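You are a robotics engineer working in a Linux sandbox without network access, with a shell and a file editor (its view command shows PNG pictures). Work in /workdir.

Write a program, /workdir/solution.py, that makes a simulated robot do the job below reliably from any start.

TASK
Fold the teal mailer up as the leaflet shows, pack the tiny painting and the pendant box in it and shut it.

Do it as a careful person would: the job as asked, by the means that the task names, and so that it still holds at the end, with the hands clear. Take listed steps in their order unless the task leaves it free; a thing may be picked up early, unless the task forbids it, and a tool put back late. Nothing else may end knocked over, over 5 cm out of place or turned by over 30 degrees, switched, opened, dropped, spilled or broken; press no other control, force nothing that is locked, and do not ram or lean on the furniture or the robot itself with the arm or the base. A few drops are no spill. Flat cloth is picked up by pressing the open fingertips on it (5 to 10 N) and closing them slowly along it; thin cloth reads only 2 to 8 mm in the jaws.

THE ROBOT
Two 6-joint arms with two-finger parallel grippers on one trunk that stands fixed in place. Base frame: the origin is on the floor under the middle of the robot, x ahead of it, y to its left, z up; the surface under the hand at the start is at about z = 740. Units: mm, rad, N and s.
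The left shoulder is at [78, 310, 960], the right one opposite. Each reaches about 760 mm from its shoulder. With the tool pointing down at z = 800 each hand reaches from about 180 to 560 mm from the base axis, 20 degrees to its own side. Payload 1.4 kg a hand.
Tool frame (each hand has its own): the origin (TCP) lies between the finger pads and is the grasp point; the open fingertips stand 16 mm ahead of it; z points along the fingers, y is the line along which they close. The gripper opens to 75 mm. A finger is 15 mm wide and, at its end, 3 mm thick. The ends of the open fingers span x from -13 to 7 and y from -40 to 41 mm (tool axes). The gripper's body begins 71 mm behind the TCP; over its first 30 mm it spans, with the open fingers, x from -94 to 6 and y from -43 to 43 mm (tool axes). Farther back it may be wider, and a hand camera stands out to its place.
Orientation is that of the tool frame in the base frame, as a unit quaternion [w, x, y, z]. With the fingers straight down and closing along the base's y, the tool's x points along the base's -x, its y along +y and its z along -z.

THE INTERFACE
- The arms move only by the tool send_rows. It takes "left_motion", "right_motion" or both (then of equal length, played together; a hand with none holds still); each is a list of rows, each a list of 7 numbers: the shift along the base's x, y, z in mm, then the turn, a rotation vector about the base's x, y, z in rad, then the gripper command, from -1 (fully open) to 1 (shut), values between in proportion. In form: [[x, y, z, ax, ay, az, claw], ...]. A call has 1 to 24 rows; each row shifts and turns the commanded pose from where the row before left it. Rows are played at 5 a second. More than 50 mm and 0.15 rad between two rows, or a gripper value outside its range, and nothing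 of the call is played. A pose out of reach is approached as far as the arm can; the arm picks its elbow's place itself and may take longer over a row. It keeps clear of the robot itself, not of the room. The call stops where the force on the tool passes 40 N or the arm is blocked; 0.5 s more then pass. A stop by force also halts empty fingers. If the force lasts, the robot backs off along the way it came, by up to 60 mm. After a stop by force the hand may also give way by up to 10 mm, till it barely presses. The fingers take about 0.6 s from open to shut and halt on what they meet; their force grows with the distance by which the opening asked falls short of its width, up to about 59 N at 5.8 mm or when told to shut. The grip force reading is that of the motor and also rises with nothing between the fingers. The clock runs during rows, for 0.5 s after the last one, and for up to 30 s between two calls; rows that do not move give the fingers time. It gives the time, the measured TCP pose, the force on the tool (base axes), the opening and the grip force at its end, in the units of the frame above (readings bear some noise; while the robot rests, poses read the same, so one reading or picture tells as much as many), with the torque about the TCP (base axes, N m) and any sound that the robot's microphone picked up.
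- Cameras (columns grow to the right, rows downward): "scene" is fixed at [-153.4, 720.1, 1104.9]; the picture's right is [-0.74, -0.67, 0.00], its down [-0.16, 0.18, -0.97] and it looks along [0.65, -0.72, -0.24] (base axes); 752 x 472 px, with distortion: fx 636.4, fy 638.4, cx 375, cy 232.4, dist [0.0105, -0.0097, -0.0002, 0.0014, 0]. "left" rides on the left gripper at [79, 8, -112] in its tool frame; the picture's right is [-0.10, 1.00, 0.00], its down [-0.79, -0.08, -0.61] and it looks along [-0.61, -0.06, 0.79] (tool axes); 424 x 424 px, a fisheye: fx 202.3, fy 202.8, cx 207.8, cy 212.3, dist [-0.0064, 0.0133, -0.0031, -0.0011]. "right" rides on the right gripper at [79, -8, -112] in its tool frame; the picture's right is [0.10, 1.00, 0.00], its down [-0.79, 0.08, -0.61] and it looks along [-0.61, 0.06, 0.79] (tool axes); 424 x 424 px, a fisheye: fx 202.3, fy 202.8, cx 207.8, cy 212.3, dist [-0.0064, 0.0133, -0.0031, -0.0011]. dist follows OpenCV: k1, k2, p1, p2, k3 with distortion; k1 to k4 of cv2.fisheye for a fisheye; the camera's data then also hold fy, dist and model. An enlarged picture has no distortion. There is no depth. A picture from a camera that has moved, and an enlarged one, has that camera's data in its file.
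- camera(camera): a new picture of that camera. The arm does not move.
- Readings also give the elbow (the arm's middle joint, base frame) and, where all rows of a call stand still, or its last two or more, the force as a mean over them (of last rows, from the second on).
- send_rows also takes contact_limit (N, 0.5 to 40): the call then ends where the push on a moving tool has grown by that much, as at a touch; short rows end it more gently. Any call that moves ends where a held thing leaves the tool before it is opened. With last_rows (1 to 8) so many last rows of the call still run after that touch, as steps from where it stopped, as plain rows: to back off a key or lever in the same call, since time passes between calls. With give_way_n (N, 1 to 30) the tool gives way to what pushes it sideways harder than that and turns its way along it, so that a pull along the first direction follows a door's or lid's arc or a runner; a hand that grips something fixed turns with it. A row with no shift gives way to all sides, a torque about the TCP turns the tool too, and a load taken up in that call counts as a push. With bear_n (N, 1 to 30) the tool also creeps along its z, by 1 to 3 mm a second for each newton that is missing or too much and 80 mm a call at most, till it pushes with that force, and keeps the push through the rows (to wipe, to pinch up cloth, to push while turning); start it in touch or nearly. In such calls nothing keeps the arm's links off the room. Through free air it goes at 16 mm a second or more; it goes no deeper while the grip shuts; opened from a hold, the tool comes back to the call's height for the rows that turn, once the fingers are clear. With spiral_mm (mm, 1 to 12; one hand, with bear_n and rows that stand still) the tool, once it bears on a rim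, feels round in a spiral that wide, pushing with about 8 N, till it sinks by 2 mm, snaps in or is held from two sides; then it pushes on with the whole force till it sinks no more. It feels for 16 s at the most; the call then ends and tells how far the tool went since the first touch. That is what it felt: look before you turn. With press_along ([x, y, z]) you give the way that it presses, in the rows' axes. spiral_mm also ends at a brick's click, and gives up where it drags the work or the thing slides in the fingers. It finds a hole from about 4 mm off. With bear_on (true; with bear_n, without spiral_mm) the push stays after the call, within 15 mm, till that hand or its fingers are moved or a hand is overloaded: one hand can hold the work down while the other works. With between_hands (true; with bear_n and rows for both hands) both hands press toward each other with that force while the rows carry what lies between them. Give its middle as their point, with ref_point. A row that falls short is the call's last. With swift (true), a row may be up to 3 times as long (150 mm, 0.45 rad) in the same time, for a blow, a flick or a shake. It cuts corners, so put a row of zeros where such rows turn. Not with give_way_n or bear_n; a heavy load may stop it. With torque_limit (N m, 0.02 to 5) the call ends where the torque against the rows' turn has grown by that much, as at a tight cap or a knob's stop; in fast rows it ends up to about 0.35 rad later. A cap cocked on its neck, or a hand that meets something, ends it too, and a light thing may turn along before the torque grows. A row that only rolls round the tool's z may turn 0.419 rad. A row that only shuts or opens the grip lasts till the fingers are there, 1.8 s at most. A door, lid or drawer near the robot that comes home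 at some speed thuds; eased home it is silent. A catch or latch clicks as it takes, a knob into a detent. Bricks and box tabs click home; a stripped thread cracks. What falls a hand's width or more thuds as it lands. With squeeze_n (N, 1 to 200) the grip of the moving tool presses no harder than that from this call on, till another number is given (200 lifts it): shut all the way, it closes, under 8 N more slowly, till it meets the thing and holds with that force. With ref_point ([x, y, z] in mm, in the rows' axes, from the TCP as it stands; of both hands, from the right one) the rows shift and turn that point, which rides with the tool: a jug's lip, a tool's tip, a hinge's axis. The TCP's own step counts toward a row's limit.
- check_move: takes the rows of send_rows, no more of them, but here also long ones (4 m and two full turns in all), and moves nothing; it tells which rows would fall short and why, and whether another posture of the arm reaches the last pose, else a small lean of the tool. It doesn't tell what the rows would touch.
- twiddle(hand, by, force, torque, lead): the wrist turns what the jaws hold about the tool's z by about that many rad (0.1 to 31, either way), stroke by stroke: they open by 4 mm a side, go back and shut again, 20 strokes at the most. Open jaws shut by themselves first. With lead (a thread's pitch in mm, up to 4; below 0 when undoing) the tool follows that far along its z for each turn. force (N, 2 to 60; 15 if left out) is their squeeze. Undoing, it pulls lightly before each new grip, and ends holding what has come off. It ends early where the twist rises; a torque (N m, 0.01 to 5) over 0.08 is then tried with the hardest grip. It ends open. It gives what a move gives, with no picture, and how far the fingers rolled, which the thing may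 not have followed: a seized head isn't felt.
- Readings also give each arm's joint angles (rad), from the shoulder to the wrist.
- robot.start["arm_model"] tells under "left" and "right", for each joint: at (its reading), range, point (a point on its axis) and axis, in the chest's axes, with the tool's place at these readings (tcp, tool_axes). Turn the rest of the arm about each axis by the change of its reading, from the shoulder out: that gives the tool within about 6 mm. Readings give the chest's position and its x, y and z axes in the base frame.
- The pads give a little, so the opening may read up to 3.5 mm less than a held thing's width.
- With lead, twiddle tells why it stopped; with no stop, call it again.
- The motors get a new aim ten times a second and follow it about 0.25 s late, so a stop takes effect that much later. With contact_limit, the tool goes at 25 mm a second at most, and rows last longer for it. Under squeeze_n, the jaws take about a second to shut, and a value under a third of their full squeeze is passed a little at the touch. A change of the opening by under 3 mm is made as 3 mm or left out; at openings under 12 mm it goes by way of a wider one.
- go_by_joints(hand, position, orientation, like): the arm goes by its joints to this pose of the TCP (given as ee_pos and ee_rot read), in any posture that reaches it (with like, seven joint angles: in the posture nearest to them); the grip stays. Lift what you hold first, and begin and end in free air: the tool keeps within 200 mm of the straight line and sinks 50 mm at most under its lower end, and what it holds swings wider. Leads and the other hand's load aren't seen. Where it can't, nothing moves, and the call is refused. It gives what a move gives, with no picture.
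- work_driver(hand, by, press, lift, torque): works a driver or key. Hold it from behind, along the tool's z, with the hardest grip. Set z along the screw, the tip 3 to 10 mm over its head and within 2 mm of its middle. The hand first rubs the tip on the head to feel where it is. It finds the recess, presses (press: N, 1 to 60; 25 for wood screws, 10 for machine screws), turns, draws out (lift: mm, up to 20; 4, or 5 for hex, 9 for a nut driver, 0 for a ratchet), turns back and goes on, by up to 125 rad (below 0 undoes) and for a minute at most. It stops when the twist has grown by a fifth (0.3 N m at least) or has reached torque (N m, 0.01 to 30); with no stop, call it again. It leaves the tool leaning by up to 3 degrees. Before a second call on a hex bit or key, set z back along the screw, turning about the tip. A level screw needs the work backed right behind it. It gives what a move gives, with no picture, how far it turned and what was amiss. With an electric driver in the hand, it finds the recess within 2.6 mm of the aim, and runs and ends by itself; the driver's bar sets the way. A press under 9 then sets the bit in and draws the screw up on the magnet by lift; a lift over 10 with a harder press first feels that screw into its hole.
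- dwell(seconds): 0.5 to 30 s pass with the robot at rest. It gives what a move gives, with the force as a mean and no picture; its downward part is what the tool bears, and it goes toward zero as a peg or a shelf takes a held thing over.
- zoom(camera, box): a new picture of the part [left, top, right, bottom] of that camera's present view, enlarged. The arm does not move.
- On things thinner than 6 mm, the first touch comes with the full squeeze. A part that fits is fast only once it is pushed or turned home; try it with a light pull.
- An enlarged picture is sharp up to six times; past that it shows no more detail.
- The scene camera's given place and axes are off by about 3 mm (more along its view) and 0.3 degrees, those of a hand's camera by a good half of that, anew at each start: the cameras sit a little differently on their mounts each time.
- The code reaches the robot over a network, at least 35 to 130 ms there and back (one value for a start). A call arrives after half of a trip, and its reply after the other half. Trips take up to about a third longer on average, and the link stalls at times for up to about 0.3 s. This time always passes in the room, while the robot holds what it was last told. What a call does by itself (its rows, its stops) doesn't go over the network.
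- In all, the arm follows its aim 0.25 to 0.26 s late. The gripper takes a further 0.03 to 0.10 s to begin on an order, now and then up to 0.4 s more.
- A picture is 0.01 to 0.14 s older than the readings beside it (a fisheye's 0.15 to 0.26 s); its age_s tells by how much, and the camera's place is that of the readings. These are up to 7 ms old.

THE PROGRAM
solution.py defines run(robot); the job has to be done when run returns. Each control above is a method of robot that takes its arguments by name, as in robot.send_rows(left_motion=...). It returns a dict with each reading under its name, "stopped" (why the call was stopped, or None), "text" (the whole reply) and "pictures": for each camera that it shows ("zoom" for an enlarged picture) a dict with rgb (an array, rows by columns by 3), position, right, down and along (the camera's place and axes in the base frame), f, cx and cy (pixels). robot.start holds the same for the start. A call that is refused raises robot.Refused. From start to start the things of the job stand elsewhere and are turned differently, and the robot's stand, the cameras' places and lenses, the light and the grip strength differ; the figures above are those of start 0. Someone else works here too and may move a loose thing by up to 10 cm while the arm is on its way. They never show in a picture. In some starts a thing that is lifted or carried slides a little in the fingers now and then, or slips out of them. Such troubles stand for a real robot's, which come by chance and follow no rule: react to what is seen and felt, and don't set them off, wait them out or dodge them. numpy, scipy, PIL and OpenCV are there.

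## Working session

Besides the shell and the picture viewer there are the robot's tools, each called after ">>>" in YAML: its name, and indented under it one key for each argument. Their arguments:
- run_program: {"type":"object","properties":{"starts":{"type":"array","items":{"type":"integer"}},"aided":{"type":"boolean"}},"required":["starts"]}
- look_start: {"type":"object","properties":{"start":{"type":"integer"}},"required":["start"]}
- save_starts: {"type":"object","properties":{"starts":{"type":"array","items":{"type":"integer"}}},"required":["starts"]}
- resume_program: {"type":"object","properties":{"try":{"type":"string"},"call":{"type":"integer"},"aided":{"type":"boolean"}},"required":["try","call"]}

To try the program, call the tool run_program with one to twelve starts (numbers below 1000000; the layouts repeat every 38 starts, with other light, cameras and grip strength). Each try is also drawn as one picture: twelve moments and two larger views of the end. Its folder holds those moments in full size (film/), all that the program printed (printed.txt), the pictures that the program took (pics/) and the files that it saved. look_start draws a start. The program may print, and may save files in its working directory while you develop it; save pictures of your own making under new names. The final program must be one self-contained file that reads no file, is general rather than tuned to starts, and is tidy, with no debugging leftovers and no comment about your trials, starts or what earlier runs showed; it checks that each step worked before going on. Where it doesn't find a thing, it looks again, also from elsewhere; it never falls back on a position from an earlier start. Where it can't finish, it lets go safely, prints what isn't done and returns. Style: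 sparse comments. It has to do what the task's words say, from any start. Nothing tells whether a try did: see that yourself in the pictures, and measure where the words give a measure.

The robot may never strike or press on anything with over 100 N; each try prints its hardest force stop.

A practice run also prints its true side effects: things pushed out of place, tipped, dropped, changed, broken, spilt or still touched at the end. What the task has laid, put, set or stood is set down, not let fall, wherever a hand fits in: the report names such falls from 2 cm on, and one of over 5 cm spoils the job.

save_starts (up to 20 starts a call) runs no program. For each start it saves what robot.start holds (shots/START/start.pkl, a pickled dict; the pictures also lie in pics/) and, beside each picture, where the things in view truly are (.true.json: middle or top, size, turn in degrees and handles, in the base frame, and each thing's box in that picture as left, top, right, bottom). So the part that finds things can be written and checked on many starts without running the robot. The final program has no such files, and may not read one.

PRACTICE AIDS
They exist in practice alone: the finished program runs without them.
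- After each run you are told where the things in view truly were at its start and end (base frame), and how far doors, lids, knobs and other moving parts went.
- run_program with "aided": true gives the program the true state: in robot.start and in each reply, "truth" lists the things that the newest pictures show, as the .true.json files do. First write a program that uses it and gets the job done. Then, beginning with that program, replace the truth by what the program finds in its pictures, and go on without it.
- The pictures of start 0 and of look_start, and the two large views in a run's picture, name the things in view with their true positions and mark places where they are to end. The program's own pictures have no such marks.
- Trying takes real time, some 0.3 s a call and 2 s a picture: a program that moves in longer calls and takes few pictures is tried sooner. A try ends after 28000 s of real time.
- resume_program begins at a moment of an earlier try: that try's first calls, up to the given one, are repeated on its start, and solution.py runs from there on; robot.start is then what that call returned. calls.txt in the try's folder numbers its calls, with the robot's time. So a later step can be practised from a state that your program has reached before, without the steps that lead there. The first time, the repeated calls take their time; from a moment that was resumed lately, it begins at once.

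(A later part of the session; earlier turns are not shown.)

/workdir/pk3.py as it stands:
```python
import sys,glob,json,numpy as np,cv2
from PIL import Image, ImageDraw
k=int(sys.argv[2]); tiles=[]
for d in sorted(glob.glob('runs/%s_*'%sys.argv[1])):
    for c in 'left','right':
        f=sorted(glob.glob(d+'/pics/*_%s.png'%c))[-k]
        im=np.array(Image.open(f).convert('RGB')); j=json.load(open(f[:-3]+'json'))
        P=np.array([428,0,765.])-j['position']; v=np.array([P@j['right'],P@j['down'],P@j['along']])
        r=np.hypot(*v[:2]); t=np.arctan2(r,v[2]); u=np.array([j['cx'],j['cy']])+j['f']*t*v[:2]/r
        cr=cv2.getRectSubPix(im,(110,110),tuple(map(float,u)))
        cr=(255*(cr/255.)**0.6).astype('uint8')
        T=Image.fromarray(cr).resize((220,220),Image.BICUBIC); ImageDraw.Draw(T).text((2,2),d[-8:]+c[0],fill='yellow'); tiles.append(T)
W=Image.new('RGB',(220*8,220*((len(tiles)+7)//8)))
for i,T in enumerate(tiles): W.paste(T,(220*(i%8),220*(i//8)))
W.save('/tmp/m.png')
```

>>> run_program:
  starts: [145,146,147,148,149,150,151,152,153,154,176,178]

```text
start 145: the program ran to its end; ended at 917 s after 594 calls; force stops 0; side effects: none; picture: runs/094_start145/film.png
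truly, at the start (base frame, mm): teal mailer middle [479.0, -97.0, 741.0], turned 20.0 degrees; tiny painting middle [520.0, 233.0, 748.0], turned -143.0 degrees; teal mailer inside top [477.0, -93.0, 743.0], turned 20.0 degrees; pendant box middle [556.0, -308.0, 749.0], turned 3.0 degrees; teal mailer tuck flap middle [395.0, 132.0, 741.0], turned to -0.0 degrees (shut 90.0, open 0.0); teal mailer left front ear middle [405.0, -211.0, 741.0], turned to -0.0 degrees (shut 90.0, open 0.0); teal mailer left inner wall middle [307.0, -159.0, 741.0], turned to -0.0 degrees (shut 90.0, open 0.0)
truly, at the end (base frame, mm): teal mailer middle [432.0, -9.0, 741.0], turned -97.0 degrees; teal mailer right wall top middle [422.0, -93.0, 801.0], turned to 89.2 degrees (shut 90.0, open 0.0); teal mailer left wall top middle [442.0, 76.0, 801.0], turned to 88.4 degrees (shut 90.0, open 0.0); teal mailer right outer wall middle [422.0, -96.0, 771.0], turned to 89.5 degrees (shut 90.0, open 0.0); teal mailer left front ear middle [411.0, 80.0, 770.0], turned to 89.5 degrees (shut 90.0, open 0.0); teal mailer right inner wall middle [423.0, -89.0, 772.0], turned to 90.2 degrees (shut 90.0, open 0.0); teal mailer left outer wall middle [442.0, 79.0, 771.0], turned to 89.5 degrees (shut 90.0, open 0.0); teal mailer left inner wall middle [441.0, 72.0, 772.0], turned to 90.9 degrees (shut 90.0, open 0.0); teal mailer lid middle [432.0, -9.0, 798.0], turned to 91.5 degrees (shut 90.0, open 0.0); teal mailer front wall middle [378.0, -2.0, 771.0], turned to 89.3 degrees (shut 90.0, open 0.0); teal mailer tuck flap middle [381.0, -3.0, 770.0], turned to 88.1 degrees (shut 90.0, open 0.0); teal mailer back wall middle [485.0, -15.0, 771.0], turned to 91.0 degrees (shut 90.0, open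 0.0)
truly, parts that move: teal mailer tuck flap turns from 90 (shut) to 0 (open) degrees: -0 at the start, -1.4 to 120.2 on the way, 88.1 at the end; teal mailer left front ear turns from 90 (shut) to 0 (open) degrees: -0 at the start, -5.1 to 140.9 on the way, 89.5 at the end; teal mailer left inner wall turns from 90 (shut) to 0 (open) degrees: -0 at the start, -0 to 109.9 on the way, 90.9 at the end; teal mailer left wall top turns from 90 (shut) to 0 (open) degrees: -0 at the start, -0 to 99.4 on the way, 88.4 at the end; teal mailer left outer wall turns from 90 (shut) to 0 (open) degrees: -0 at the start, -0 to 90.4 on the way, 89.5 at the end; teal mailer front wall turns from 90 (shut) to 0 (open) degrees: 0 at the start, 0 to 137.2 on the way, 89.3 at the end; teal mailer left back ear turns from 90 (shut) to 0 (open) degrees: 0 at the start, -7.3 to 136.4 on the way, 89.5 at the end; teal mailer lid turns from 90 (shut) to 0 (open) degrees: -0 at the start, -18.3 to 91.5 on the way, 91.5 at the end
The mailer is folded, packed and shut.

start 146: the program ran to its end; ended at 912 s after 598 calls; force stops 0; side effects: none; picture: runs/094_start146/film.png
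truly, at the start (base frame, mm): teal mailer middle [384.0, 7.0, 741.0], turned 67.0 degrees; tiny painting middle [325.0, 269.0, 748.0], turned 104.0 degrees; teal mailer inside top [380.0, 9.0, 743.0], turned 67.0 degrees; pendant box middle [545.0, -235.0, 749.0], turned 37.0 degrees; teal mailer right back ear middle [351.0, 139.0, 741.0], turned to 0.0 degrees (shut 90.0, open 0.0); teal mailer right lid wing middle [270.0, 163.0, 741.0], turned to 0.0 degrees (shut 90.0, open 0.0); teal mailer right wall top middle [443.0, 146.0, 741.0], turned to 0.0 degrees (shut 90.0, open 0.0); teal mailer right outer wall middle [430.0, 116.0, 741.0], turned to -0.0 degrees (shut 90.0, open 0.0); teal mailer right inner wall middle [456.0, 176.0, 741.0], turned to 0.0 degrees (shut 90.0, open 0.0); teal mailer back wall middle [307.0, 40.0, 741.0], turned to -0.0 degrees (shut 90.0, open 0.0); teal mailer lid middle [232.0, 72.0, 741.0], turned to -0.0 degrees (shut 90.0, open 0.0); teal mailer right front ear middle [502.0, 75.0, 741.0], turned to -0.0 degrees (shut 90.0, open 0.0); teal mailer tuck flap middle [160.0, 102.0, 741.0], turned to -0.0 degrees (shut 90.0, open 0.0); teal mailer front wall middle [461.0, -25.0, 741.0], turned to 0.0 degrees (shut 90.0, open 0.0); teal mailer left back ear middle [266.0, -61.0, 741.0], turned to 0.0 degrees (shut 90.0, open 0.0); teal mailer left lid wing middle [193.0, -19.0, 741.0], turned to 0.0 degrees (shut 90.0, open 0.0)
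truly, at the end (base frame, mm): teal mailer middle [434.0, 1.0, 741.0], turned -94.0 degrees; teal mailer right wall top middle [428.0, -84.0, 800.0], turned to 93.6 degrees (shut 90.0, open 0.0); teal mailer left wall top middle [439.0, 86.0, 800.0], turned to 92.3 degrees (shut 90.0, open 0.0); teal mailer right outer wall middle [428.0, -87.0, 771.0], turned to 89.5 degrees (shut 90.0, open 0.0); teal mailer left outer wall middle [439.0, 90.0, 771.0], turned to 89.5 degrees (shut 90.0, open 0.0); teal mailer right lid wing middle [430.0, -76.0, 777.0], turned to 88.9 degrees (shut 90.0, open 0.0); teal mailer right inner wall middle [429.0, -80.0, 771.0], turned to 85.7 degrees (shut 90.0, open 0.0); teal mailer left lid wing middle [439.0, 79.0, 777.0], turned to 88.9 degrees (shut 90.0, open 0.0); teal mailer left inner wall middle [439.0, 83.0, 771.0], turned to 87.0 degrees (shut 90.0, open 0.0); teal mailer lid middle [434.0, 1.0, 798.0], turned to 91.5 degrees (shut 90.0, open 0.0); teal mailer front wall middle [379.0, 5.0, 771.0], turned to 89.3 degrees (shut 90.0, open 0.0); teal mailer tuck flap middle [382.0, 5.0, 770.0], turned to 88.1 degrees (shut 90.0, open 0.0); teal mailer back wall middle [487.0, -2.0, 771.0], turned to 91.0 degrees (shut 90.0, open 0.0)
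truly, parts that move: teal mailer right back ear turns from 90 (shut) to 0 (open) degrees: 0 at the start, -6.5 to 135.9 on the way, 89.5 at the end; teal mailer right lid wing turns from 90 (shut) to 0 (open) degrees: 0 at the start, 0 to 104.6 on the way, 88.9 at the end; teal mailer right wall top turns from 90 (shut) to 0 (open) degrees: 0 at the start, 0 to 98.2 on the way, 93.6 at the end; teal mailer right outer wall turns from 90 (shut) to 0 (open) degrees: -0 at the start, -0 to 90.4 on the way, 89.5 at the end; teal mailer right inner wall turns from 90 (shut) to 0 (open) degrees: 0 at the start, 0 to 108.1 on the way, 85.7 at the end; teal mailer back wall turns from 90 (shut) to 0 (open) degrees: -0 at the start, -0 to 138 on the way, 91 at the end; teal mailer lid turns from 90 (shut) to 0 (open) degrees: -0 at the start, -19.5 to 91.5 on the way, 91.5 at the end; teal mailer right front ear turns from 90 (shut) to 0 (open) degrees: -0 at the start, -4.5 to 140 on the way, 89.5 at the end
The mailer is folded, packed and shut.

start 147: the program ran to its end; ended at 946 s after 589 calls; force stops 0; side effects: none; picture: runs/094_start147/film.png
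truly, at the start (base frame, mm): teal mailer middle [449.0, 62.0, 741.0], turned -178.0 degrees; tiny painting middle [385.0, 452.0, 748.0], turned -5.0 degrees; teal mailer inside top [449.0, 58.0, 743.0], turned -178.0 degrees; pendant box middle [509.0, -282.0, 749.0], turned 80.0 degrees; teal mailer right front ear middle [338.0, 141.0, 741.0], turned to -0.0 degrees (shut 90.0, open 0.0); teal mailer right wall top middle [298.0, 58.0, 741.0], turned to -0.0 degrees (shut 90.0, open 0.0); teal mailer right inner wall middle [266.0, 57.0, 741.0], turned to -0.0 degrees (shut 90.0, open 0.0); teal mailer right outer wall middle [331.0, 59.0, 741.0], turned to -0.0 degrees (shut 90.0, open 0.0); teal mailer front wall middle [447.0, 145.0, 741.0], turned to 0.0 degrees (shut 90.0, open 0.0); teal mailer right back ear middle [343.0, -23.0, 741.0], turned to 0.0 degrees (shut 90.0, open 0.0); teal mailer back wall middle [451.0, -22.0, 741.0], turned to -0.0 degrees (shut 90.0, open 0.0); teal mailer tuck flap middle [456.0, -181.0, 741.0], turned to -0.0 degrees (shut 90.0, open 0.0); teal mailer left front ear middle [555.0, 147.0, 741.0], turned to -0.0 degrees (shut 90.0, open 0.0); teal mailer right lid wing middle [355.0, -107.0, 741.0], turned to 0.0 degrees (shut 90.0, open 0.0); teal mailer left outer wall middle [567.0, 65.0, 741.0], turned to -0.0 degrees (shut 90.0, open 0.0); teal mailer lid middle [454.0, -103.0, 741.0], turned to -0.0 degrees (shut 90.0, open 0.0)
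truly, at the end (base frame, mm): teal mailer middle [426.0, 3.0, 741.0], turned -87.0 degrees; teal mailer left wall top middle [422.0, 89.0, 800.0], turned to 92.2 degrees (shut 90.0, open 0.0); teal mailer right wall top middle [430.0, -82.0, 800.0], turned to 92.8 degrees (shut 90.0, open 0.0); teal mailer left outer wall middle [422.0, 92.0, 771.0], turned to 89.5 degrees (shut 90.0, open 0.0); teal mailer right outer wall middle [430.0, -85.0, 771.0], turned to 89.5 degrees (shut 90.0, open 0.0); teal mailer left lid wing middle [424.0, 81.0, 777.0], turned to 88.9 degrees (shut 90.0, open 0.0); teal mailer left inner wall middle [423.0, 85.0, 771.0], turned to 87.1 degrees (shut 90.0, open 0.0); teal mailer right lid wing middle [431.0, -74.0, 777.0], turned to 88.9 degrees (shut 90.0, open 0.0); teal mailer right inner wall middle [430.0, -78.0, 771.0], turned to 86.5 degrees (shut 90.0, open 0.0); teal mailer lid middle [427.0, 3.0, 798.0], turned to 91.5 degrees (shut 90.0, open 0.0); teal mailer front wall middle [372.0, 1.0, 771.0], turned to 89.3 degrees (shut 90.0, open 0.0); teal mailer tuck flap middle [375.0, 1.0, 770.0], turned to 88.1 degrees (shut 90.0, open 0.0); teal mailer back wall middle [480.0, 6.0, 771.0], turned to 91.0 degrees (shut 90.0, open 0.0)
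truly, parts that move: teal mailer right front ear turns from 90 (shut) to 0 (open) degrees: -0 at the start, -3.4 to 138 on the way, 89.5 at the end; teal mailer right wall top turns from 90 (shut) to 0 (open) degrees: -0 at the start, -0 to 99.4 on the way, 92.8 at the end; teal mailer right inner wall turns from 90 (shut) to 0 (open) degrees: -0 at the start, -0 to 102.1 on the way, 86.5 at the end; teal mailer right outer wall turns from 90 (shut) to 0 (open) degrees: -0 at the start, -0 to 90.4 on the way, 89.5 at the end; teal mailer front wall turns from 90 (shut) to 0 (open) degrees: 0 at the start, 0 to 136.3 on the way, 89.3 at the end; teal mailer right back ear turns from 90 (shut) to 0 (open) degrees: 0 at the start, -6.9 to 133.9 on the way, 89.5 at the end; teal mailer back wall turns from 90 (shut) to 0 (open) degrees: -0 at the start, -0 to 138.2 on the way, 91 at the end; teal mailer tuck flap turns from 90 (shut) to 0 (open) degrees: -0 at the start, -2.3 to 114.3 on the way, 88.1 at the end
The mailer is folded, packed and shut.

start 148: the program ran to its end; ended at 932 s after 577 calls; force stops 0; side effects: none; picture: runs/094_start148/film.png
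truly, at the start (base frame, mm): teal mailer middle [401.0, 75.0, 741.0], turned -55.0 degrees; tiny painting middle [531.0, 350.0, 748.0], turned 144.0 degrees; teal mailer inside top [404.0, 77.0, 743.0], turned -55.0 degrees; pendant box middle [407.0, -345.0, 749.0], turned -87.0 degrees; teal mailer left inner wall middle [296.0, 225.0, 741.0], turned to 0.0 degrees (shut 90.0, open 0.0); teal mailer left lid wing middle [481.0, 251.0, 741.0], turned to 0.0 degrees (shut 90.0, open 0.0); teal mailer left wall top middle [315.0, 199.0, 741.0], turned to 0.0 degrees (shut 90.0, open 0.0); teal mailer left back ear middle [406.0, 211.0, 741.0], turned to 0.0 degrees (shut 90.0, open 0.0); teal mailer left outer wall middle [333.0, 172.0, 741.0], turned to -0.0 degrees (shut 90.0, open 0.0)
truly, at the end (base frame, mm): teal mailer middle [445.0, 8.0, 741.0], turned -94.0 degrees; teal mailer left wall top middle [451.0, 93.0, 800.0], turned to 91.3 degrees (shut 90.0, open 0.0); teal mailer right wall top middle [440.0, -77.0, 800.0], turned to 92.6 degrees (shut 90.0, open 0.0); teal mailer left outer wall middle [451.0, 97.0, 771.0], turned to 89.5 degrees (shut 90.0, open 0.0); teal mailer right outer wall middle [439.0, -80.0, 771.0], turned to 89.5 degrees (shut 90.0, open 0.0); teal mailer left inner wall middle [451.0, 89.0, 771.0], turned to 88.0 degrees (shut 90.0, open 0.0); teal mailer left lid wing middle [452.0, 85.0, 777.0], turned to 88.9 degrees (shut 90.0, open 0.0); teal mailer right lid wing middle [441.0, -69.0, 777.0], turned to 88.9 degrees (shut 90.0, open 0.0); teal mailer right inner wall middle [440.0, -73.0, 771.0], turned to 86.7 degrees (shut 90.0, open 0.0); teal mailer lid middle [446.0, 8.0, 798.0], turned to 91.5 degrees (shut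 90.0, open 0.0); teal mailer front wall middle [391.0, 12.0, 771.0], turned to 89.3 degrees (shut 90.0, open 0.0); teal mailer tuck flap middle [394.0, 12.0, 770.0], turned to 88.1 degrees (shut 90.0, open 0.0); teal mailer back wall middle [499.0, 5.0, 771.0], turned to 91.0 degrees (shut 90.0, open 0.0); leaflet middle [762.0, -88.0, 873.0], turned -86.0 degrees
truly, parts that move: teal mailer left inner wall turns from 90 (shut) to 0 (open) degrees: 0 at the start, 0 to 107.2 on the way, 88 at the end; teal mailer left lid wing turns from 90 (shut) to 0 (open) degrees: 0 at the start, 0 to 102.4 on the way, 88.9 at the end; teal mailer left wall top turns from 90 (shut) to 0 (open) degrees: 0 at the start, 0 to 99.3 on the way, 91.3 at the end; teal mailer left back ear turns from 90 (shut) to 0 (open) degrees: 0 at the start, -5.5 to 136.1 on the way, 89.5 at the end; teal mailer left outer wall turns from 90 (shut) to 0 (open) degrees: -0 at the start, -0 to 90.4 on the way, 89.5 at the end; teal mailer back wall turns from 90 (shut) to 0 (open) degrees: -0 at the start, -0 to 137.5 on the way, 91 at the end; teal mailer left front ear turns from 90 (shut) to 0 (open) degrees: -0 at the start, -1.4 to 142.2 on the way, 89.5 at the end; teal mailer lid turns from 90 (shut) to 0 (open) degrees: -0 at the start, -18.3 to 91.5 on the way, 91.5 at the end
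The mailer is folded, packed and shut.

start 149: the program ran to its end; ended at 972 s after 633 calls; force stops 0; side effects: none; picture: runs/094_start149/film.png
truly, at the start (base frame, mm): teal mailer middle [433.0, -98.0, 741.0], turned -98.0 degrees; tiny painting middle [570.0, 281.0, 748.0], turned -144.0 degrees; teal mailer inside top [437.0, -98.0, 743.0], turned -98.0 degrees; pendant box middle [600.0, -347.0, 749.0], turned 155.0 degrees; teal mailer right inner wall middle [407.0, -279.0, 741.0], turned to 0.0 degrees (shut 90.0, open 0.0); teal mailer right wall top middle [412.0, -247.0, 741.0], turned to 0.0 degrees (shut 90.0, open 0.0); teal mailer right front ear middle [336.0, -193.0, 741.0], turned to -0.0 degrees (shut 90.0, open 0.0); teal mailer right outer wall middle [416.0, -214.0, 741.0], turned to -0.0 degrees (shut 90.0, open 0.0)
truly, at the end (base frame, mm): teal mailer middle [429.0, 1.0, 741.0], turned -91.0 degrees; teal mailer left wall top middle [430.0, 86.0, 801.0], turned to 89.9 degrees (shut 90.0, open 0.0); teal mailer right wall top middle [427.0, -84.0, 801.0], turned to 88.2 degrees (shut 90.0, open 0.0); teal mailer left outer wall middle [430.0, 90.0, 771.0], turned to 89.5 degrees (shut 90.0, open 0.0); teal mailer right outer wall middle [427.0, -87.0, 771.0], turned to 89.5 degrees (shut 90.0, open 0.0); teal mailer left inner wall middle [430.0, 83.0, 772.0], turned to 89.8 degrees (shut 90.0, open 0.0); teal mailer left lid wing middle [431.0, 79.0, 777.0], turned to 88.5 degrees (shut 90.0, open 0.0); teal mailer right inner wall middle [427.0, -80.0, 772.0], turned to 91.1 degrees (shut 90.0, open 0.0); teal mailer lid middle [429.0, 1.0, 798.0], turned to 91.5 degrees (shut 90.0, open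 0.0); teal mailer front wall middle [374.0, 2.0, 771.0], turned to 89.3 degrees (shut 90.0, open 0.0); teal mailer tuck flap middle [377.0, 2.0, 770.0], turned to 88.1 degrees (shut 90.0, open 0.0); teal mailer back wall middle [482.0, 0.0, 771.0], turned to 91.1 degrees (shut 90.0, open 0.0)
truly, parts that move: teal mailer right inner wall turns from 90 (shut) to 0 (open) degrees: 0 at the start, 0 to 108.1 on the way, 91.1 at the end; teal mailer right wall top turns from 90 (shut) to 0 (open) degrees: 0 at the start, 0 to 99.4 on the way, 88.2 at the end; teal mailer right front ear turns from 90 (shut) to 0 (open) degrees: -0 at the start, -6.2 to 142 on the way, 89.5 at the end; teal mailer right outer wall turns from 90 (shut) to 0 (open) degrees: -0 at the start, -0 to 90.4 on the way, 89.5 at the end; teal mailer right back ear turns from 90 (shut) to 0 (open) degrees: 0 at the start, -6.7 to 135.7 on the way, 89.5 at the end; teal mailer front wall turns from 90 (shut) to 0 (open) degrees: 0 at the start, 0 to 137.8 on the way, 89.3 at the end; teal mailer right lid wing turns from 90 (shut) to 0 (open) degrees: 0 at the start, 0 to 101.9 on the way, 89 at the end; teal mailer back wall turns from 90 (shut) to 0 (open) degrees: -0 at the start, -0 to 138.1 on the way, 91.1 at the end
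The mailer is folded, packed and shut.

start 150: the program ran to its end; ended at 873 s after 566 calls; force stops 0; side effects: none; picture: runs/094_start150/film.png
truly, at the start (base frame, mm): teal mailer middle [367.0, -26.0, 741.0], turned -112.0 degrees; tiny painting middle [445.0, 297.0, 748.0], turned -33.0 degrees; teal mailer inside top [371.0, -28.0, 743.0], turned -112.0 degrees; pendant box middle [361.0, -290.0, 749.0], turned 80.0 degrees; teal mailer right outer wall middle [323.0, -136.0, 741.0], turned to -0.0 degrees (shut 90.0, open 0.0); teal mailer right wall top middle [310.0, -166.0, 741.0], turned to 0.0 degrees (shut 90.0, open 0.0); teal mailer right inner wall middle [298.0, -196.0, 741.0], turned to 0.0 degrees (shut 90.0, open 0.0); teal mailer right front ear middle [250.0, -96.0, 741.0], turned to -0.0 degrees (shut 90.0, open 0.0); teal mailer right back ear middle [402.0, -158.0, 741.0], turned to 0.0 degrees (shut 90.0, open 0.0); teal mailer front wall middle [290.0, 5.0, 741.0], turned to 0.0 degrees (shut 90.0, open 0.0); teal mailer back wall middle [445.0, -58.0, 741.0], turned to -0.0 degrees (shut 90.0, open 0.0); teal mailer right lid wing middle [484.0, -180.0, 741.0], turned to 0.0 degrees (shut 90.0, open 0.0); teal mailer lid middle [521.0, -89.0, 741.0], turned to -0.0 degrees (shut 90.0, open 0.0); teal mailer left front ear middle [332.0, 105.0, 741.0], turned to -0.0 degrees (shut 90.0, open 0.0); teal mailer left outer wall middle [412.0, 83.0, 741.0], turned to -0.0 degrees (shut 90.0, open 0.0); teal mailer left back ear middle [484.0, 43.0, 741.0], turned to 0.0 degrees (shut 90.0, open 0.0)
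truly, at the end (base frame, mm): teal mailer middle [431.0, 3.0, 741.0], turned -89.0 degrees; teal mailer left wall top middle [429.0, 89.0, 801.0], turned to 89.6 degrees (shut 90.0, open 0.0); teal mailer right wall top middle [433.0, -82.0, 801.0], turned to 88.7 degrees (shut 90.0, open 0.0); teal mailer left outer wall middle [428.0, 92.0, 771.0], turned to 89.5 degrees (shut 90.0, open 0.0); teal mailer right outer wall middle [433.0, -85.0, 771.0], turned to 89.5 degrees (shut 90.0, open 0.0); teal mailer left inner wall middle [429.0, 85.0, 772.0], turned to 89.7 degrees (shut 90.0, open 0.0); teal mailer left lid wing middle [430.0, 81.0, 777.0], turned to 88.9 degrees (shut 90.0, open 0.0); teal mailer right inner wall middle [432.0, -78.0, 772.0], turned to 90.6 degrees (shut 90.0, open 0.0); teal mailer lid middle [431.0, 3.0, 798.0], turned to 91.5 degrees (shut 90.0, open 0.0); teal mailer front wall middle [376.0, 2.0, 771.0], turned to 89.3 degrees (shut 90.0, open 0.0); teal mailer back wall middle [484.0, 5.0, 771.0], turned to 91.0 degrees (shut 90.0, open 0.0)
truly, parts that move: teal mailer right outer wall turns from 90 (shut) to 0 (open) degrees: -0 at the start, -0 to 90.4 on the way, 89.5 at the end; teal mailer right wall top turns from 90 (shut) to 0 (open) degrees: 0 at the start, 0 to 99.4 on the way, 88.7 at the end; teal mailer right inner wall turns from 90 (shut) to 0 (open) degrees: 0 at the start, 0 to 105.5 on the way, 90.6 at the end; teal mailer right front ear turns from 90 (shut) to 0 (open) degrees: -0 at the start, -4 to 145.7 on the way, 89.5 at the end; teal mailer right back ear turns from 90 (shut) to 0 (open) degrees: 0 at the start, -7.8 to 139 on the way, 89.5 at the end; teal mailer front wall turns from 90 (shut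) to 0 (open) degrees: 0 at the start, 0 to 136.7 on the way, 89.3 at the end; teal mailer back wall turns from 90 (shut) to 0 (open) degrees: -0 at the start, -0 to 138.6 on the way, 91 at the end; teal mailer right lid wing turns from 90 (shut) to 0 (open) degrees: 0 at the start, -0.3 to 99 on the way, 88.9 at the end
The mailer is folded, packed and shut.

start 151: the program ran to its end; ended at 905 s after 590 calls; force stops 0; side effects: none; picture: runs/094_start151/film.png
truly, at the start (base frame, mm): teal mailer middle [443.0, -59.0, 741.0], turned 130.0 degrees; tiny painting middle [454.0, 265.0, 748.0], turned 173.0 degrees; teal mailer inside top [440.0, -62.0, 743.0], turned 130.0 degrees; pendant box middle [532.0, -321.0, 749.0], turned -149.0 degrees; teal mailer right inner wall middle [326.0, 82.0, 741.0], turned to 0.0 degrees (shut 90.0, open 0.0); teal mailer right wall top middle [347.0, 57.0, 741.0], turned to 0.0 degrees (shut 90.0, open 0.0); teal mailer right outer wall middle [368.0, 31.0, 741.0], turned to -0.0 degrees (shut 90.0, open 0.0); teal mailer right front ear middle [437.0, 77.0, 741.0], turned to -0.0 degrees (shut 90.0, open 0.0); teal mailer right back ear middle [310.0, -28.0, 741.0], turned to 0.0 degrees (shut 90.0, open 0.0); teal mailer right lid wing middle [252.0, -89.0, 741.0], turned to 0.0 degrees (shut 90.0, open 0.0); teal mailer front wall middle [507.0, -6.0, 741.0], turned to 0.0 degrees (shut 90.0, open 0.0); teal mailer back wall middle [379.0, -113.0, 741.0], turned to -0.0 degrees (shut 90.0, open 0.0); teal mailer lid middle [316.0, -165.0, 741.0], turned to -0.0 degrees (shut 90.0, open 0.0); teal mailer tuck flap middle [255.0, -215.0, 741.0], turned to -0.0 degrees (shut 90.0, open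 0.0); teal mailer left lid wing middle [378.0, -241.0, 741.0], turned to 0.0 degrees (shut 90.0, open 0.0); teal mailer left outer wall middle [518.0, -150.0, 741.0], turned to -0.0 degrees (shut 90.0, open 0.0)
truly, at the end (base frame, mm): teal mailer middle [428.0, -5.0, 741.0], turned -86.0 degrees; teal mailer right wall top middle [434.0, -90.0, 801.0], turned to 90.4 degrees (shut 90.0, open 0.0); teal mailer left wall top middle [423.0, 80.0, 800.0], turned to 90.9 degrees (shut 90.0, open 0.0); teal mailer right outer wall middle [434.0, -94.0, 771.0], turned to 89.5 degrees (shut 90.0, open 0.0); teal mailer left outer wall middle [423.0, 83.0, 771.0], turned to 89.5 degrees (shut 90.0, open 0.0); teal mailer right inner wall middle [433.0, -87.0, 771.0], turned to 88.9 degrees (shut 90.0, open 0.0); teal mailer right lid wing middle [434.0, -83.0, 777.0], turned to 88.9 degrees (shut 90.0, open 0.0); teal mailer left lid wing middle [424.0, 72.0, 777.0], turned to 88.4 degrees (shut 90.0, open 0.0); teal mailer left inner wall middle [423.0, 76.0, 771.0], turned to 88.8 degrees (shut 90.0, open 0.0); teal mailer lid middle [429.0, -5.0, 798.0], turned to 91.5 degrees (shut 90.0, open 0.0); teal mailer front wall middle [374.0, -9.0, 771.0], turned to 89.3 degrees (shut 90.0, open 0.0); teal mailer tuck flap middle [377.0, -9.0, 770.0], turned to 88.1 degrees (shut 90.0, open 0.0); teal mailer back wall middle [482.0, -2.0, 771.0], turned to 91.0 degrees (shut 90.0, open 0.0)
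truly, parts that move: teal mailer right inner wall turns from 90 (shut) to 0 (open) degrees: 0 at the start, 0 to 106.1 on the way, 88.9 at the end; teal mailer right wall top turns from 90 (shut) to 0 (open) degrees: 0 at the start, 0 to 98.8 on the way, 90.4 at the end; teal mailer right outer wall turns from 90 (shut) to 0 (open) degrees: -0 at the start, -0 to 90.4 on the way, 89.5 at the end; teal mailer right front ear turns from 90 (shut) to 0 (open) degrees: -0 at the start, -4.7 to 141.3 on the way, 89.5 at the end; teal mailer right back ear turns from 90 (shut) to 0 (open) degrees: 0 at the start, -6.1 to 139.9 on the way, 89.5 at the end; teal mailer right lid wing turns from 90 (shut) to 0 (open) degrees: 0 at the start, 0 to 102.8 on the way, 88.9 at the end; teal mailer front wall turns from 90 (shut) to 0 (open) degrees: 0 at the start, 0 to 137.1 on the way, 89.3 at the end; teal mailer back wall turns from 90 (shut) to 0 (open) degrees: -0 at the start, -0 to 137.7 on the way, 91 at the end
The mailer is folded, packed and shut.

start 152: the program ran to its end; ended at 938 s after 590 calls; force stops 0; side effects: none; picture: runs/094_start152/film.png
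truly, at the start (base frame, mm): teal mailer middle [428.0, -40.0, 741.0], turned -107.0 degrees; tiny painting middle [702.0, 85.0, 748.0], turned -174.0 degrees; teal mailer inside top [432.0, -41.0, 743.0], turned -107.0 degrees; pendant box middle [518.0, -297.0, 749.0], turned 158.0 degrees; teal mailer right inner wall middle [374.0, -215.0, 741.0], turned to 0.0 degrees (shut 90.0, open 0.0); teal mailer left inner wall middle [483.0, 135.0, 741.0], turned to 0.0 degrees (shut 90.0, open 0.0); teal mailer right wall top middle [383.0, -184.0, 741.0], turned to 0.0 degrees (shut 90.0, open 0.0)
truly, at the end (base frame, mm): teal mailer middle [438.0, 6.0, 741.0], turned -89.0 degrees; teal mailer left wall top middle [436.0, 91.0, 800.0], turned to 93.8 degrees (shut 90.0, open 0.0); teal mailer right wall top middle [439.0, -79.0, 800.0], turned to 92.8 degrees (shut 90.0, open 0.0); teal mailer left outer wall middle [436.0, 95.0, 771.0], turned to 89.5 degrees (shut 90.0, open 0.0); teal mailer left lid wing middle [437.0, 84.0, 777.0], turned to 88.9 degrees (shut 90.0, open 0.0); teal mailer left inner wall middle [436.0, 88.0, 771.0], turned to 85.5 degrees (shut 90.0, open 0.0); teal mailer right outer wall middle [439.0, -82.0, 771.0], turned to 89.5 degrees (shut 90.0, open 0.0); teal mailer right lid wing middle [440.0, -71.0, 777.0], turned to 88.9 degrees (shut 90.0, open 0.0); teal mailer right inner wall middle [439.0, -75.0, 771.0], turned to 86.5 degrees (shut 90.0, open 0.0); teal mailer lid middle [438.0, 6.0, 798.0], turned to 91.5 degrees (shut 90.0, open 0.0); teal mailer front wall middle [383.0, 5.0, 771.0], turned to 89.3 degrees (shut 90.0, open 0.0); teal mailer tuck flap middle [387.0, 5.0, 770.0], turned to 88.1 degrees (shut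 90.0, open 0.0); teal mailer back wall middle [491.0, 7.0, 771.0], turned to 91.1 degrees (shut 90.0, open 0.0)
truly, parts that move: teal mailer right inner wall turns from 90 (shut) to 0 (open) degrees: 0 at the start, 0 to 106.4 on the way, 86.5 at the end; teal mailer left inner wall turns from 90 (shut) to 0 (open) degrees: 0 at the start, 0 to 105.9 on the way, 85.5 at the end; teal mailer right wall top turns from 90 (shut) to 0 (open) degrees: 0 at the start, 0 to 99 on the way, 92.8 at the end; teal mailer right outer wall turns from 90 (shut) to 0 (open) degrees: -0 at the start, -0 to 90.4 on the way, 89.5 at the end; teal mailer right back ear turns from 90 (shut) to 0 (open) degrees: 0 at the start, -6 to 134.2 on the way, 89.5 at the end; teal mailer right front ear turns from 90 (shut) to 0 (open) degrees: -0 at the start, -4.8 to 141.3 on the way, 89.5 at the end; teal mailer left front ear turns from 90 (shut) to 0 (open) degrees: -0 at the start, -4.8 to 142.1 on the way, 89.5 at the end; teal mailer right lid wing turns from 90 (shut) to 0 (open) degrees: 0 at the start, 0 to 102.6 on the way, 88.9 at the end
The mailer is folded, packed and shut.

start 153: the program ran to its end; ended at 892 s after 575 calls; force stops 0; side effects: none; picture: runs/094_start153/film.png
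truly, at the start (base frame, mm): teal mailer middle [438.0, 67.0, 741.0], turned -141.0 degrees; tiny painting middle [340.0, 260.0, 748.0], turned -179.0 degrees; teal mailer inside top [441.0, 64.0, 743.0], turned -141.0 degrees; pendant box middle [445.0, -257.0, 749.0], turned 166.0 degrees; teal mailer front wall middle [385.0, 132.0, 741.0], turned to 0.0 degrees (shut 90.0, open 0.0); teal mailer left front ear middle [470.0, 200.0, 741.0], turned to -0.0 degrees (shut 90.0, open 0.0); teal mailer right front ear middle [302.0, 62.0, 741.0], turned to -0.0 degrees (shut 90.0, open 0.0); teal mailer left outer wall middle [529.0, 142.0, 741.0], turned to -0.0 degrees (shut 90.0, open 0.0); teal mailer right outer wall middle [347.0, -7.0, 741.0], turned to -0.0 degrees (shut 90.0, open 0.0); teal mailer left wall top middle [555.0, 163.0, 741.0], turned to 0.0 degrees (shut 90.0, open 0.0); teal mailer right wall top middle [321.0, -28.0, 741.0], turned to 0.0 degrees (shut 90.0, open 0.0); teal mailer left inner wall middle [580.0, 184.0, 741.0], turned to 0.0 degrees (shut 90.0, open 0.0); teal mailer back wall middle [491.0, 3.0, 741.0], turned to -0.0 degrees (shut 90.0, open 0.0); teal mailer right inner wall middle [297.0, -49.0, 741.0], turned to 0.0 degrees (shut 90.0, open 0.0); teal mailer left back ear middle [574.0, 73.0, 741.0], turned to 0.0 degrees (shut 90.0, open 0.0); teal mailer right back ear middle [406.0, -65.0, 741.0], turned to 0.0 degrees (shut 90.0, open 0.0)
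truly, at the end (base frame, mm): teal mailer middle [432.0, 10.0, 741.0], turned -88.0 degrees; teal mailer left wall top middle [429.0, 95.0, 801.0], turned to 88.0 degrees (shut 90.0, open 0.0); teal mailer left outer wall middle [428.0, 99.0, 771.0], turned to 89.5 degrees (shut 90.0, open 0.0); teal mailer right wall top middle [435.0, -75.0, 801.0], turned to 88.6 degrees (shut 90.0, open 0.0); teal mailer left inner wall middle [429.0, 91.0, 772.0], turned to 91.3 degrees (shut 90.0, open 0.0); teal mailer left lid wing middle [430.0, 87.0, 777.0], turned to 88.9 degrees (shut 90.0, open 0.0); teal mailer right outer wall middle [435.0, -78.0, 771.0], turned to 89.5 degrees (shut 90.0, open 0.0); teal mailer right inner wall middle [435.0, -71.0, 772.0], turned to 90.7 degrees (shut 90.0, open 0.0); teal mailer right lid wing middle [435.0, -67.0, 777.0], turned to 88.9 degrees (shut 90.0, open 0.0); teal mailer lid middle [432.0, 10.0, 798.0], turned to 91.5 degrees (shut 90.0, open 0.0); teal mailer front wall middle [377.0, 8.0, 771.0], turned to 89.4 degrees (shut 90.0, open 0.0); teal mailer back wall middle [485.0, 12.0, 771.0], turned to 91.1 degrees (shut 90.0, open 0.0)
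truly, parts that move: teal mailer front wall turns from 90 (shut) to 0 (open) degrees: 0 at the start, 0 to 137.5 on the way, 89.4 at the end; teal mailer left front ear turns from 90 (shut) to 0 (open) degrees: -0 at the start, -5.7 to 140.7 on the way, 89.5 at the end; teal mailer right front ear turns from 90 (shut) to 0 (open) degrees: -0 at the start, -5.7 to 143.6 on the way, 89.5 at the end; teal mailer left outer wall turns from 90 (shut) to 0 (open) degrees: -0 at the start, -0 to 90.4 on the way, 89.5 at the end; teal mailer right outer wall turns from 90 (shut) to 0 (open) degrees: -0 at the start, -0 to 90.4 on the way, 89.5 at the end; teal mailer left wall top turns from 90 (shut) to 0 (open) degrees: 0 at the start, 0 to 98.1 on the way, 88 at the end; teal mailer right wall top turns from 90 (shut) to 0 (open) degrees: 0 at the start, 0 to 99.2 on the way, 88.6 at the end; teal mailer left inner wall turns from 90 (shut) to 0 (open) degrees: 0 at the start, 0 to 106.5 on the way, 91.3 at the end
The mailer is folded, packed and shut.

start 154: the program ran to its end; ended at 904 s after 585 calls; force stops 0; side effects: none; picture: runs/094_start154/film.png
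truly, at the start (base frame, mm): teal mailer middle [420.0, 5.0, 741.0], turned -67.0 degrees; tiny painting middle [626.0, 262.0, 748.0], turned 44.0 degrees; teal mailer inside top [423.0, 7.0, 743.0], turned -67.0 degrees; pendant box middle [632.0, -289.0, 749.0], turned -134.0 degrees; teal mailer left inner wall middle [349.0, 174.0, 741.0], turned to 0.0 degrees (shut 90.0, open 0.0); teal mailer left wall top middle [361.0, 144.0, 741.0], turned to 0.0 degrees (shut 90.0, open 0.0)
truly, at the end (base frame, mm): teal mailer middle [422.0, 2.0, 741.0], turned -93.0 degrees; teal mailer right wall top middle [418.0, -83.0, 800.0], turned to 91.2 degrees (shut 90.0, open 0.0); teal mailer left wall top middle [426.0, 87.0, 800.0], turned to 91.7 degrees (shut 90.0, open 0.0); teal mailer right outer wall middle [418.0, -87.0, 771.0], turned to 89.5 degrees (shut 90.0, open 0.0); teal mailer left outer wall middle [426.0, 90.0, 771.0], turned to 89.5 degrees (shut 90.0, open 0.0); teal mailer right lid wing middle [419.0, -76.0, 777.0], turned to 88.5 degrees (shut 90.0, open 0.0); teal mailer right inner wall middle [418.0, -80.0, 771.0], turned to 88.5 degrees (shut 90.0, open 0.0); teal mailer left lid wing middle [426.0, 79.0, 777.0], turned to 88.9 degrees (shut 90.0, open 0.0); teal mailer left inner wall middle [425.0, 83.0, 771.0], turned to 87.6 degrees (shut 90.0, open 0.0); teal mailer lid middle [422.0, 2.0, 798.0], turned to 91.5 degrees (shut 90.0, open 0.0); teal mailer front wall middle [368.0, 4.0, 771.0], turned to 89.3 degrees (shut 90.0, open 0.0); teal mailer tuck flap middle [371.0, 4.0, 770.0], turned to 88.1 degrees (shut 90.0, open 0.0); teal mailer back wall middle [475.0, -1.0, 771.0], turned to 91.0 degrees (shut 90.0, open 0.0)
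truly, parts that move: teal mailer left inner wall turns from 90 (shut) to 0 (open) degrees: 0 at the start, -0.3 to 108.7 on the way, 87.6 at the end; teal mailer left wall top turns from 90 (shut) to 0 (open) degrees: 0 at the start, -0.3 to 99.1 on the way, 91.7 at the end; teal mailer right front ear turns from 90 (shut) to 0 (open) degrees: -0 at the start, -5.7 to 142.1 on the way, 89.5 at the end; teal mailer right inner wall turns from 90 (shut) to 0 (open) degrees: 0 at the start, 0 to 107.9 on the way, 88.5 at the end; teal mailer left back ear turns from 90 (shut) to 0 (open) degrees: 0 at the start, -7.5 to 135.7 on the way, 89.5 at the end; teal mailer left outer wall turns from 90 (shut) to 0 (open) degrees: -0 at the start, -0.2 to 90.4 on the way, 89.5 at the end; teal mailer right wall top turns from 90 (shut) to 0 (open) degrees: 0 at the start, 0 to 98.9 on the way, 91.2 at the end; teal mailer left lid wing turns from 90 (shut) to 0 (open) degrees: 0 at the start, 0 to 100.8 on the way, 88.9 at the end
The mailer is folded, packed and shut.

start 176: the program ran to its end; ended at 901 s after 586 calls; force stops 0; side effects: none; picture: runs/094_start176/film.png
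truly, at the start (base frame, mm): teal mailer middle [290.0, -112.0, 741.0], turned -58.0 degrees; tiny painting middle [222.0, 292.0, 748.0], turned -32.0 degrees; teal mailer inside top [294.0, -109.0, 743.0], turned -58.0 degrees; pendant box middle [319.0, -427.0, 749.0], turned 65.0 degrees; teal mailer left back ear middle [302.0, 24.0, 741.0], turned to 0.0 degrees (shut 90.0, open 0.0); teal mailer left wall top middle [210.0, 16.0, 741.0], turned to 0.0 degrees (shut 90.0, open 0.0); teal mailer left outer wall middle [227.0, -12.0, 741.0], turned to -0.0 degrees (shut 90.0, open 0.0); teal mailer left inner wall middle [193.0, 43.0, 741.0], turned to 0.0 degrees (shut 90.0, open 0.0); teal mailer left lid wing middle [378.0, 60.0, 741.0], turned to 0.0 degrees (shut 90.0, open 0.0); teal mailer right inner wall middle [388.0, -267.0, 741.0], turned to 0.0 degrees (shut 90.0, open 0.0); teal mailer right front ear middle [278.0, -247.0, 741.0], turned to -0.0 degrees (shut 90.0, open 0.0); teal mailer back wall middle [361.0, -67.0, 741.0], turned to -0.0 degrees (shut 90.0, open 0.0); teal mailer right wall top middle [370.0, -239.0, 741.0], turned to 0.0 degrees (shut 90.0, open 0.0); teal mailer left front ear middle [163.0, -63.0, 741.0], turned to -0.0 degrees (shut 90.0, open 0.0); teal mailer right outer wall middle [353.0, -211.0, 741.0], turned to -0.0 degrees (shut 90.0, open 0.0); teal mailer lid middle [430.0, -23.0, 741.0], turned to -0.0 degrees (shut 90.0, open 0.0)
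truly, at the end (base frame, mm): teal mailer middle [408.0, 5.0, 741.0], turned -93.0 degrees; teal mailer left wall top middle [413.0, 90.0, 801.0], turned to 89.7 degrees (shut 90.0, open 0.0); teal mailer right wall top middle [403.0, -80.0, 800.0], turned to 90.6 degrees (shut 90.0, open 0.0); teal mailer left outer wall middle [413.0, 93.0, 771.0], turned to 89.5 degrees (shut 90.0, open 0.0); teal mailer right outer wall middle [403.0, -83.0, 771.0], turned to 89.5 degrees (shut 90.0, open 0.0); teal mailer left lid wing middle [414.0, 82.0, 777.0], turned to 88.9 degrees (shut 90.0, open 0.0); teal mailer left inner wall middle [413.0, 86.0, 772.0], turned to 89.6 degrees (shut 90.0, open 0.0); teal mailer right lid wing middle [404.0, -72.0, 777.0], turned to 88.7 degrees (shut 90.0, open 0.0); teal mailer right inner wall middle [403.0, -76.0, 771.0], turned to 89.0 degrees (shut 90.0, open 0.0); teal mailer lid middle [409.0, 5.0, 798.0], turned to 91.5 degrees (shut 90.0, open 0.0); teal mailer front wall middle [354.0, 8.0, 771.0], turned to 89.3 degrees (shut 90.0, open 0.0); teal mailer tuck flap middle [357.0, 8.0, 770.0], turned to 88.1 degrees (shut 90.0, open 0.0); leaflet middle [690.0, -178.0, 873.0], turned -102.0 degrees; teal mailer back wall middle [462.0, 2.0, 771.0], turned to 91.1 degrees (shut 90.0, open 0.0)
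truly, parts that move: teal mailer left back ear turns from 90 (shut) to 0 (open) degrees: 0 at the start, -7.7 to 132.2 on the way, 89.5 at the end; teal mailer left wall top turns from 90 (shut) to 0 (open) degrees: 0 at the start, 0 to 99.4 on the way, 89.7 at the end; teal mailer left outer wall turns from 90 (shut) to 0 (open) degrees: -0 at the start, -0 to 90.4 on the way, 89.5 at the end; teal mailer left inner wall turns from 90 (shut) to 0 (open) degrees: 0 at the start, 0 to 102.5 on the way, 89.6 at the end; teal mailer left lid wing turns from 90 (shut) to 0 (open) degrees: 0 at the start, -0.4 to 102.8 on the way, 88.9 at the end; teal mailer right inner wall turns from 90 (shut) to 0 (open) degrees: 0 at the start, 0 to 109.5 on the way, 89 at the end; teal mailer right front ear turns from 90 (shut) to 0 (open) degrees: -0 at the start, -7.2 to 141.3 on the way, 89.5 at the end; teal mailer back wall turns from 90 (shut) to 0 (open) degrees: -0 at the start, -0 to 138.5 on the way, 91.1 at the end
The mailer is folded, packed and shut.

start 178: the program ran to its end; ended at 885 s after 582 calls; force stops 0; side effects: none; picture: runs/094_start178/film.png
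truly, at the start (base frame, mm): teal mailer middle [323.0, 46.0, 741.0], turned 163.0 degrees; tiny painting middle [373.0, 245.0, 748.0], turned 68.0 degrees; teal mailer inside top [321.0, 42.0, 743.0], turned 163.0 degrees; pendant box middle [440.0, -325.0, 749.0], turned 72.0 degrees; teal mailer lid middle [273.0, -112.0, 741.0], turned to -0.0 degrees (shut 90.0, open 0.0); teal mailer left lid wing middle [367.0, -142.0, 741.0], turned to 0.0 degrees (shut 90.0, open 0.0); teal mailer back wall middle [298.0, -34.0, 741.0], turned to -0.0 degrees (shut 90.0, open 0.0); teal mailer left back ear middle [402.0, -65.0, 741.0], turned to 0.0 degrees (shut 90.0, open 0.0); teal mailer tuck flap middle [250.0, -187.0, 741.0], turned to -0.0 degrees (shut 90.0, open 0.0); teal mailer right lid wing middle [179.0, -84.0, 741.0], turned to 0.0 degrees (shut 90.0, open 0.0); teal mailer right back ear middle [194.0, -1.0, 741.0], turned to 0.0 degrees (shut 90.0, open 0.0); teal mailer left outer wall middle [435.0, 11.0, 741.0], turned to -0.0 degrees (shut 90.0, open 0.0); teal mailer left wall top middle [467.0, 1.0, 741.0], turned to 0.0 degrees (shut 90.0, open 0.0); teal mailer left inner wall middle [497.0, -9.0, 741.0], turned to 0.0 degrees (shut 90.0, open 0.0); teal mailer right outer wall middle [210.0, 81.0, 741.0], turned to -0.0 degrees (shut 90.0, open 0.0); teal mailer front wall middle [347.0, 125.0, 741.0], turned to 0.0 degrees (shut 90.0, open 0.0)
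truly, at the end (base frame, mm): teal mailer middle [394.0, -3.0, 741.0], turned -88.0 degrees; teal mailer right wall top middle [396.0, -88.0, 801.0], turned to 86.9 degrees (shut 90.0, open 0.0); teal mailer left wall top middle [392.0, 83.0, 801.0], turned to 88.9 degrees (shut 90.0, open 0.0); teal mailer right outer wall middle [396.0, -91.0, 771.0], turned to 89.5 degrees (shut 90.0, open 0.0); teal mailer left outer wall middle [392.0, 86.0, 771.0], turned to 89.5 degrees (shut 90.0, open 0.0); teal mailer right inner wall middle [396.0, -84.0, 772.0], turned to 92.4 degrees (shut 90.0, open 0.0); teal mailer right lid wing middle [397.0, -80.0, 777.0], turned to 88.9 degrees (shut 90.0, open 0.0); teal mailer left inner wall middle [392.0, 79.0, 772.0], turned to 90.7 degrees (shut 90.0, open 0.0); teal mailer left lid wing middle [393.0, 75.0, 777.0], turned to 88.7 degrees (shut 90.0, open 0.0); teal mailer lid middle [395.0, -3.0, 798.0], turned to 91.5 degrees (shut 90.0, open 0.0); teal mailer front wall middle [340.0, -4.0, 771.0], turned to 89.3 degrees (shut 90.0, open 0.0); teal mailer tuck flap middle [343.0, -4.0, 770.0], turned to 88.1 degrees (shut 90.0, open 0.0); teal mailer back wall middle [448.0, -1.0, 771.0], turned to 91.1 degrees (shut 90.0, open 0.0); leaflet middle [709.0, -49.0, 873.0], turned -94.0 degrees
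truly, parts that move: teal mailer lid turns from 90 (shut) to 0 (open) degrees: -0 at the start, -19.8 to 91.5 on the way, 91.5 at the end; teal mailer left lid wing turns from 90 (shut) to 0 (open) degrees: 0 at the start, -0.6 to 102.8 on the way, 88.7 at the end; teal mailer back wall turns from 90 (shut) to 0 (open) degrees: -0 at the start, -0 to 136.7 on the way, 91.1 at the end; teal mailer left back ear turns from 90 (shut) to 0 (open) degrees: 0 at the start, -4 to 144.6 on the way, 89.5 at the end; teal mailer tuck flap turns from 90 (shut) to 0 (open) degrees: -0 at the start, -2.2 to 123.9 on the way, 88.1 at the end; teal mailer right lid wing turns from 90 (shut) to 0 (open) degrees: 0 at the start, 0 to 103 on the way, 88.9 at the end; teal mailer right back ear turns from 90 (shut) to 0 (open) degrees: 0 at the start, -4 to 142.6 on the way, 89.5 at the end; teal mailer left outer wall turns from 90 (shut) to 0 (open) degrees: -0 at the start, -0 to 90.4 on the way, 89.5 at the end
The mailer is folded, packed and shut.
```

```bash
cd /workdir; python3 pk3.py 094 10; cp /tmp/m.png /tmp/m1.png
python3 - <<'EOF'
import glob
from PIL import Image
a=Image.open('/tmp/m1.png').resize((1320,495))
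W=Image.new('RGB',(1320,495+276*2))
W.paste(a,(0,0))
for i,d in enumerate(['093_start136','094_start150','094_start153']):
    z=sorted(glob.glob('runs/%s/pics/*_zoom.png'%d))
    W.paste(Image.open(z[-2]).convert('RGB').resize((440,276)),(440*i,495))
    W.paste(Image.open(z[-1]).convert('RGB').resize((440,276)),(440*i,495+276))
W.save('/tmp/m.png')
EOF
cmp solution.py final_093.py && echo same; grep -nE "open\(|pickle|truth|#D|\.peek|\.note\('|globals" solution.py; grep -n "#" solution.py | grep -v -- '-----' | cut -c1-130; cat runs/093_*/printed.txt runs/094_*/printed.txt | sort | uniq -c
```

```text
same
85:# The hand's place is the point midway between its fingertips. Its "horn" is the bulge of
86:# the gripper along the tool's -x; the camera sits on the opposite side.
94:# An arm's errors: joint offsets, the hand's tilt, the wrist's shift and its gradient, the camera's seat.
343:            # A stop for a slipping grip drops the commands of both arms: take them up again.
381:# Its frame lies under the middle of its base: x toward a side wall (sign +1 or -1), y toward the lid.
680:# The angles of the long creases are measured; the flaps are only told apart by their usual positions.
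846:                # A shaded side may take on the table's tint.
1302:# A nook is an inward corner of the blank's outline: where a fingertip sits in it, the way out of it,
1303:# and by how many degrees a push may be off the opposite way before the finger slides out.
1440:# The lid lies to the main hand's side, and the hands' x points to the robot.
1441:# Card springs back, so each crease is bent well past its angle and held there for a while.
1557:    aside = np.interp(start['x'], [365, 410], [0, 45])  # keeps the hand's camera off the platform
1591:# The mailer faces the robot, and each hand's x points to its own side.
     24 The mailer is folded, packed and shut.
      1 Trouble with packing: the pendant box is not in the mailer.
```

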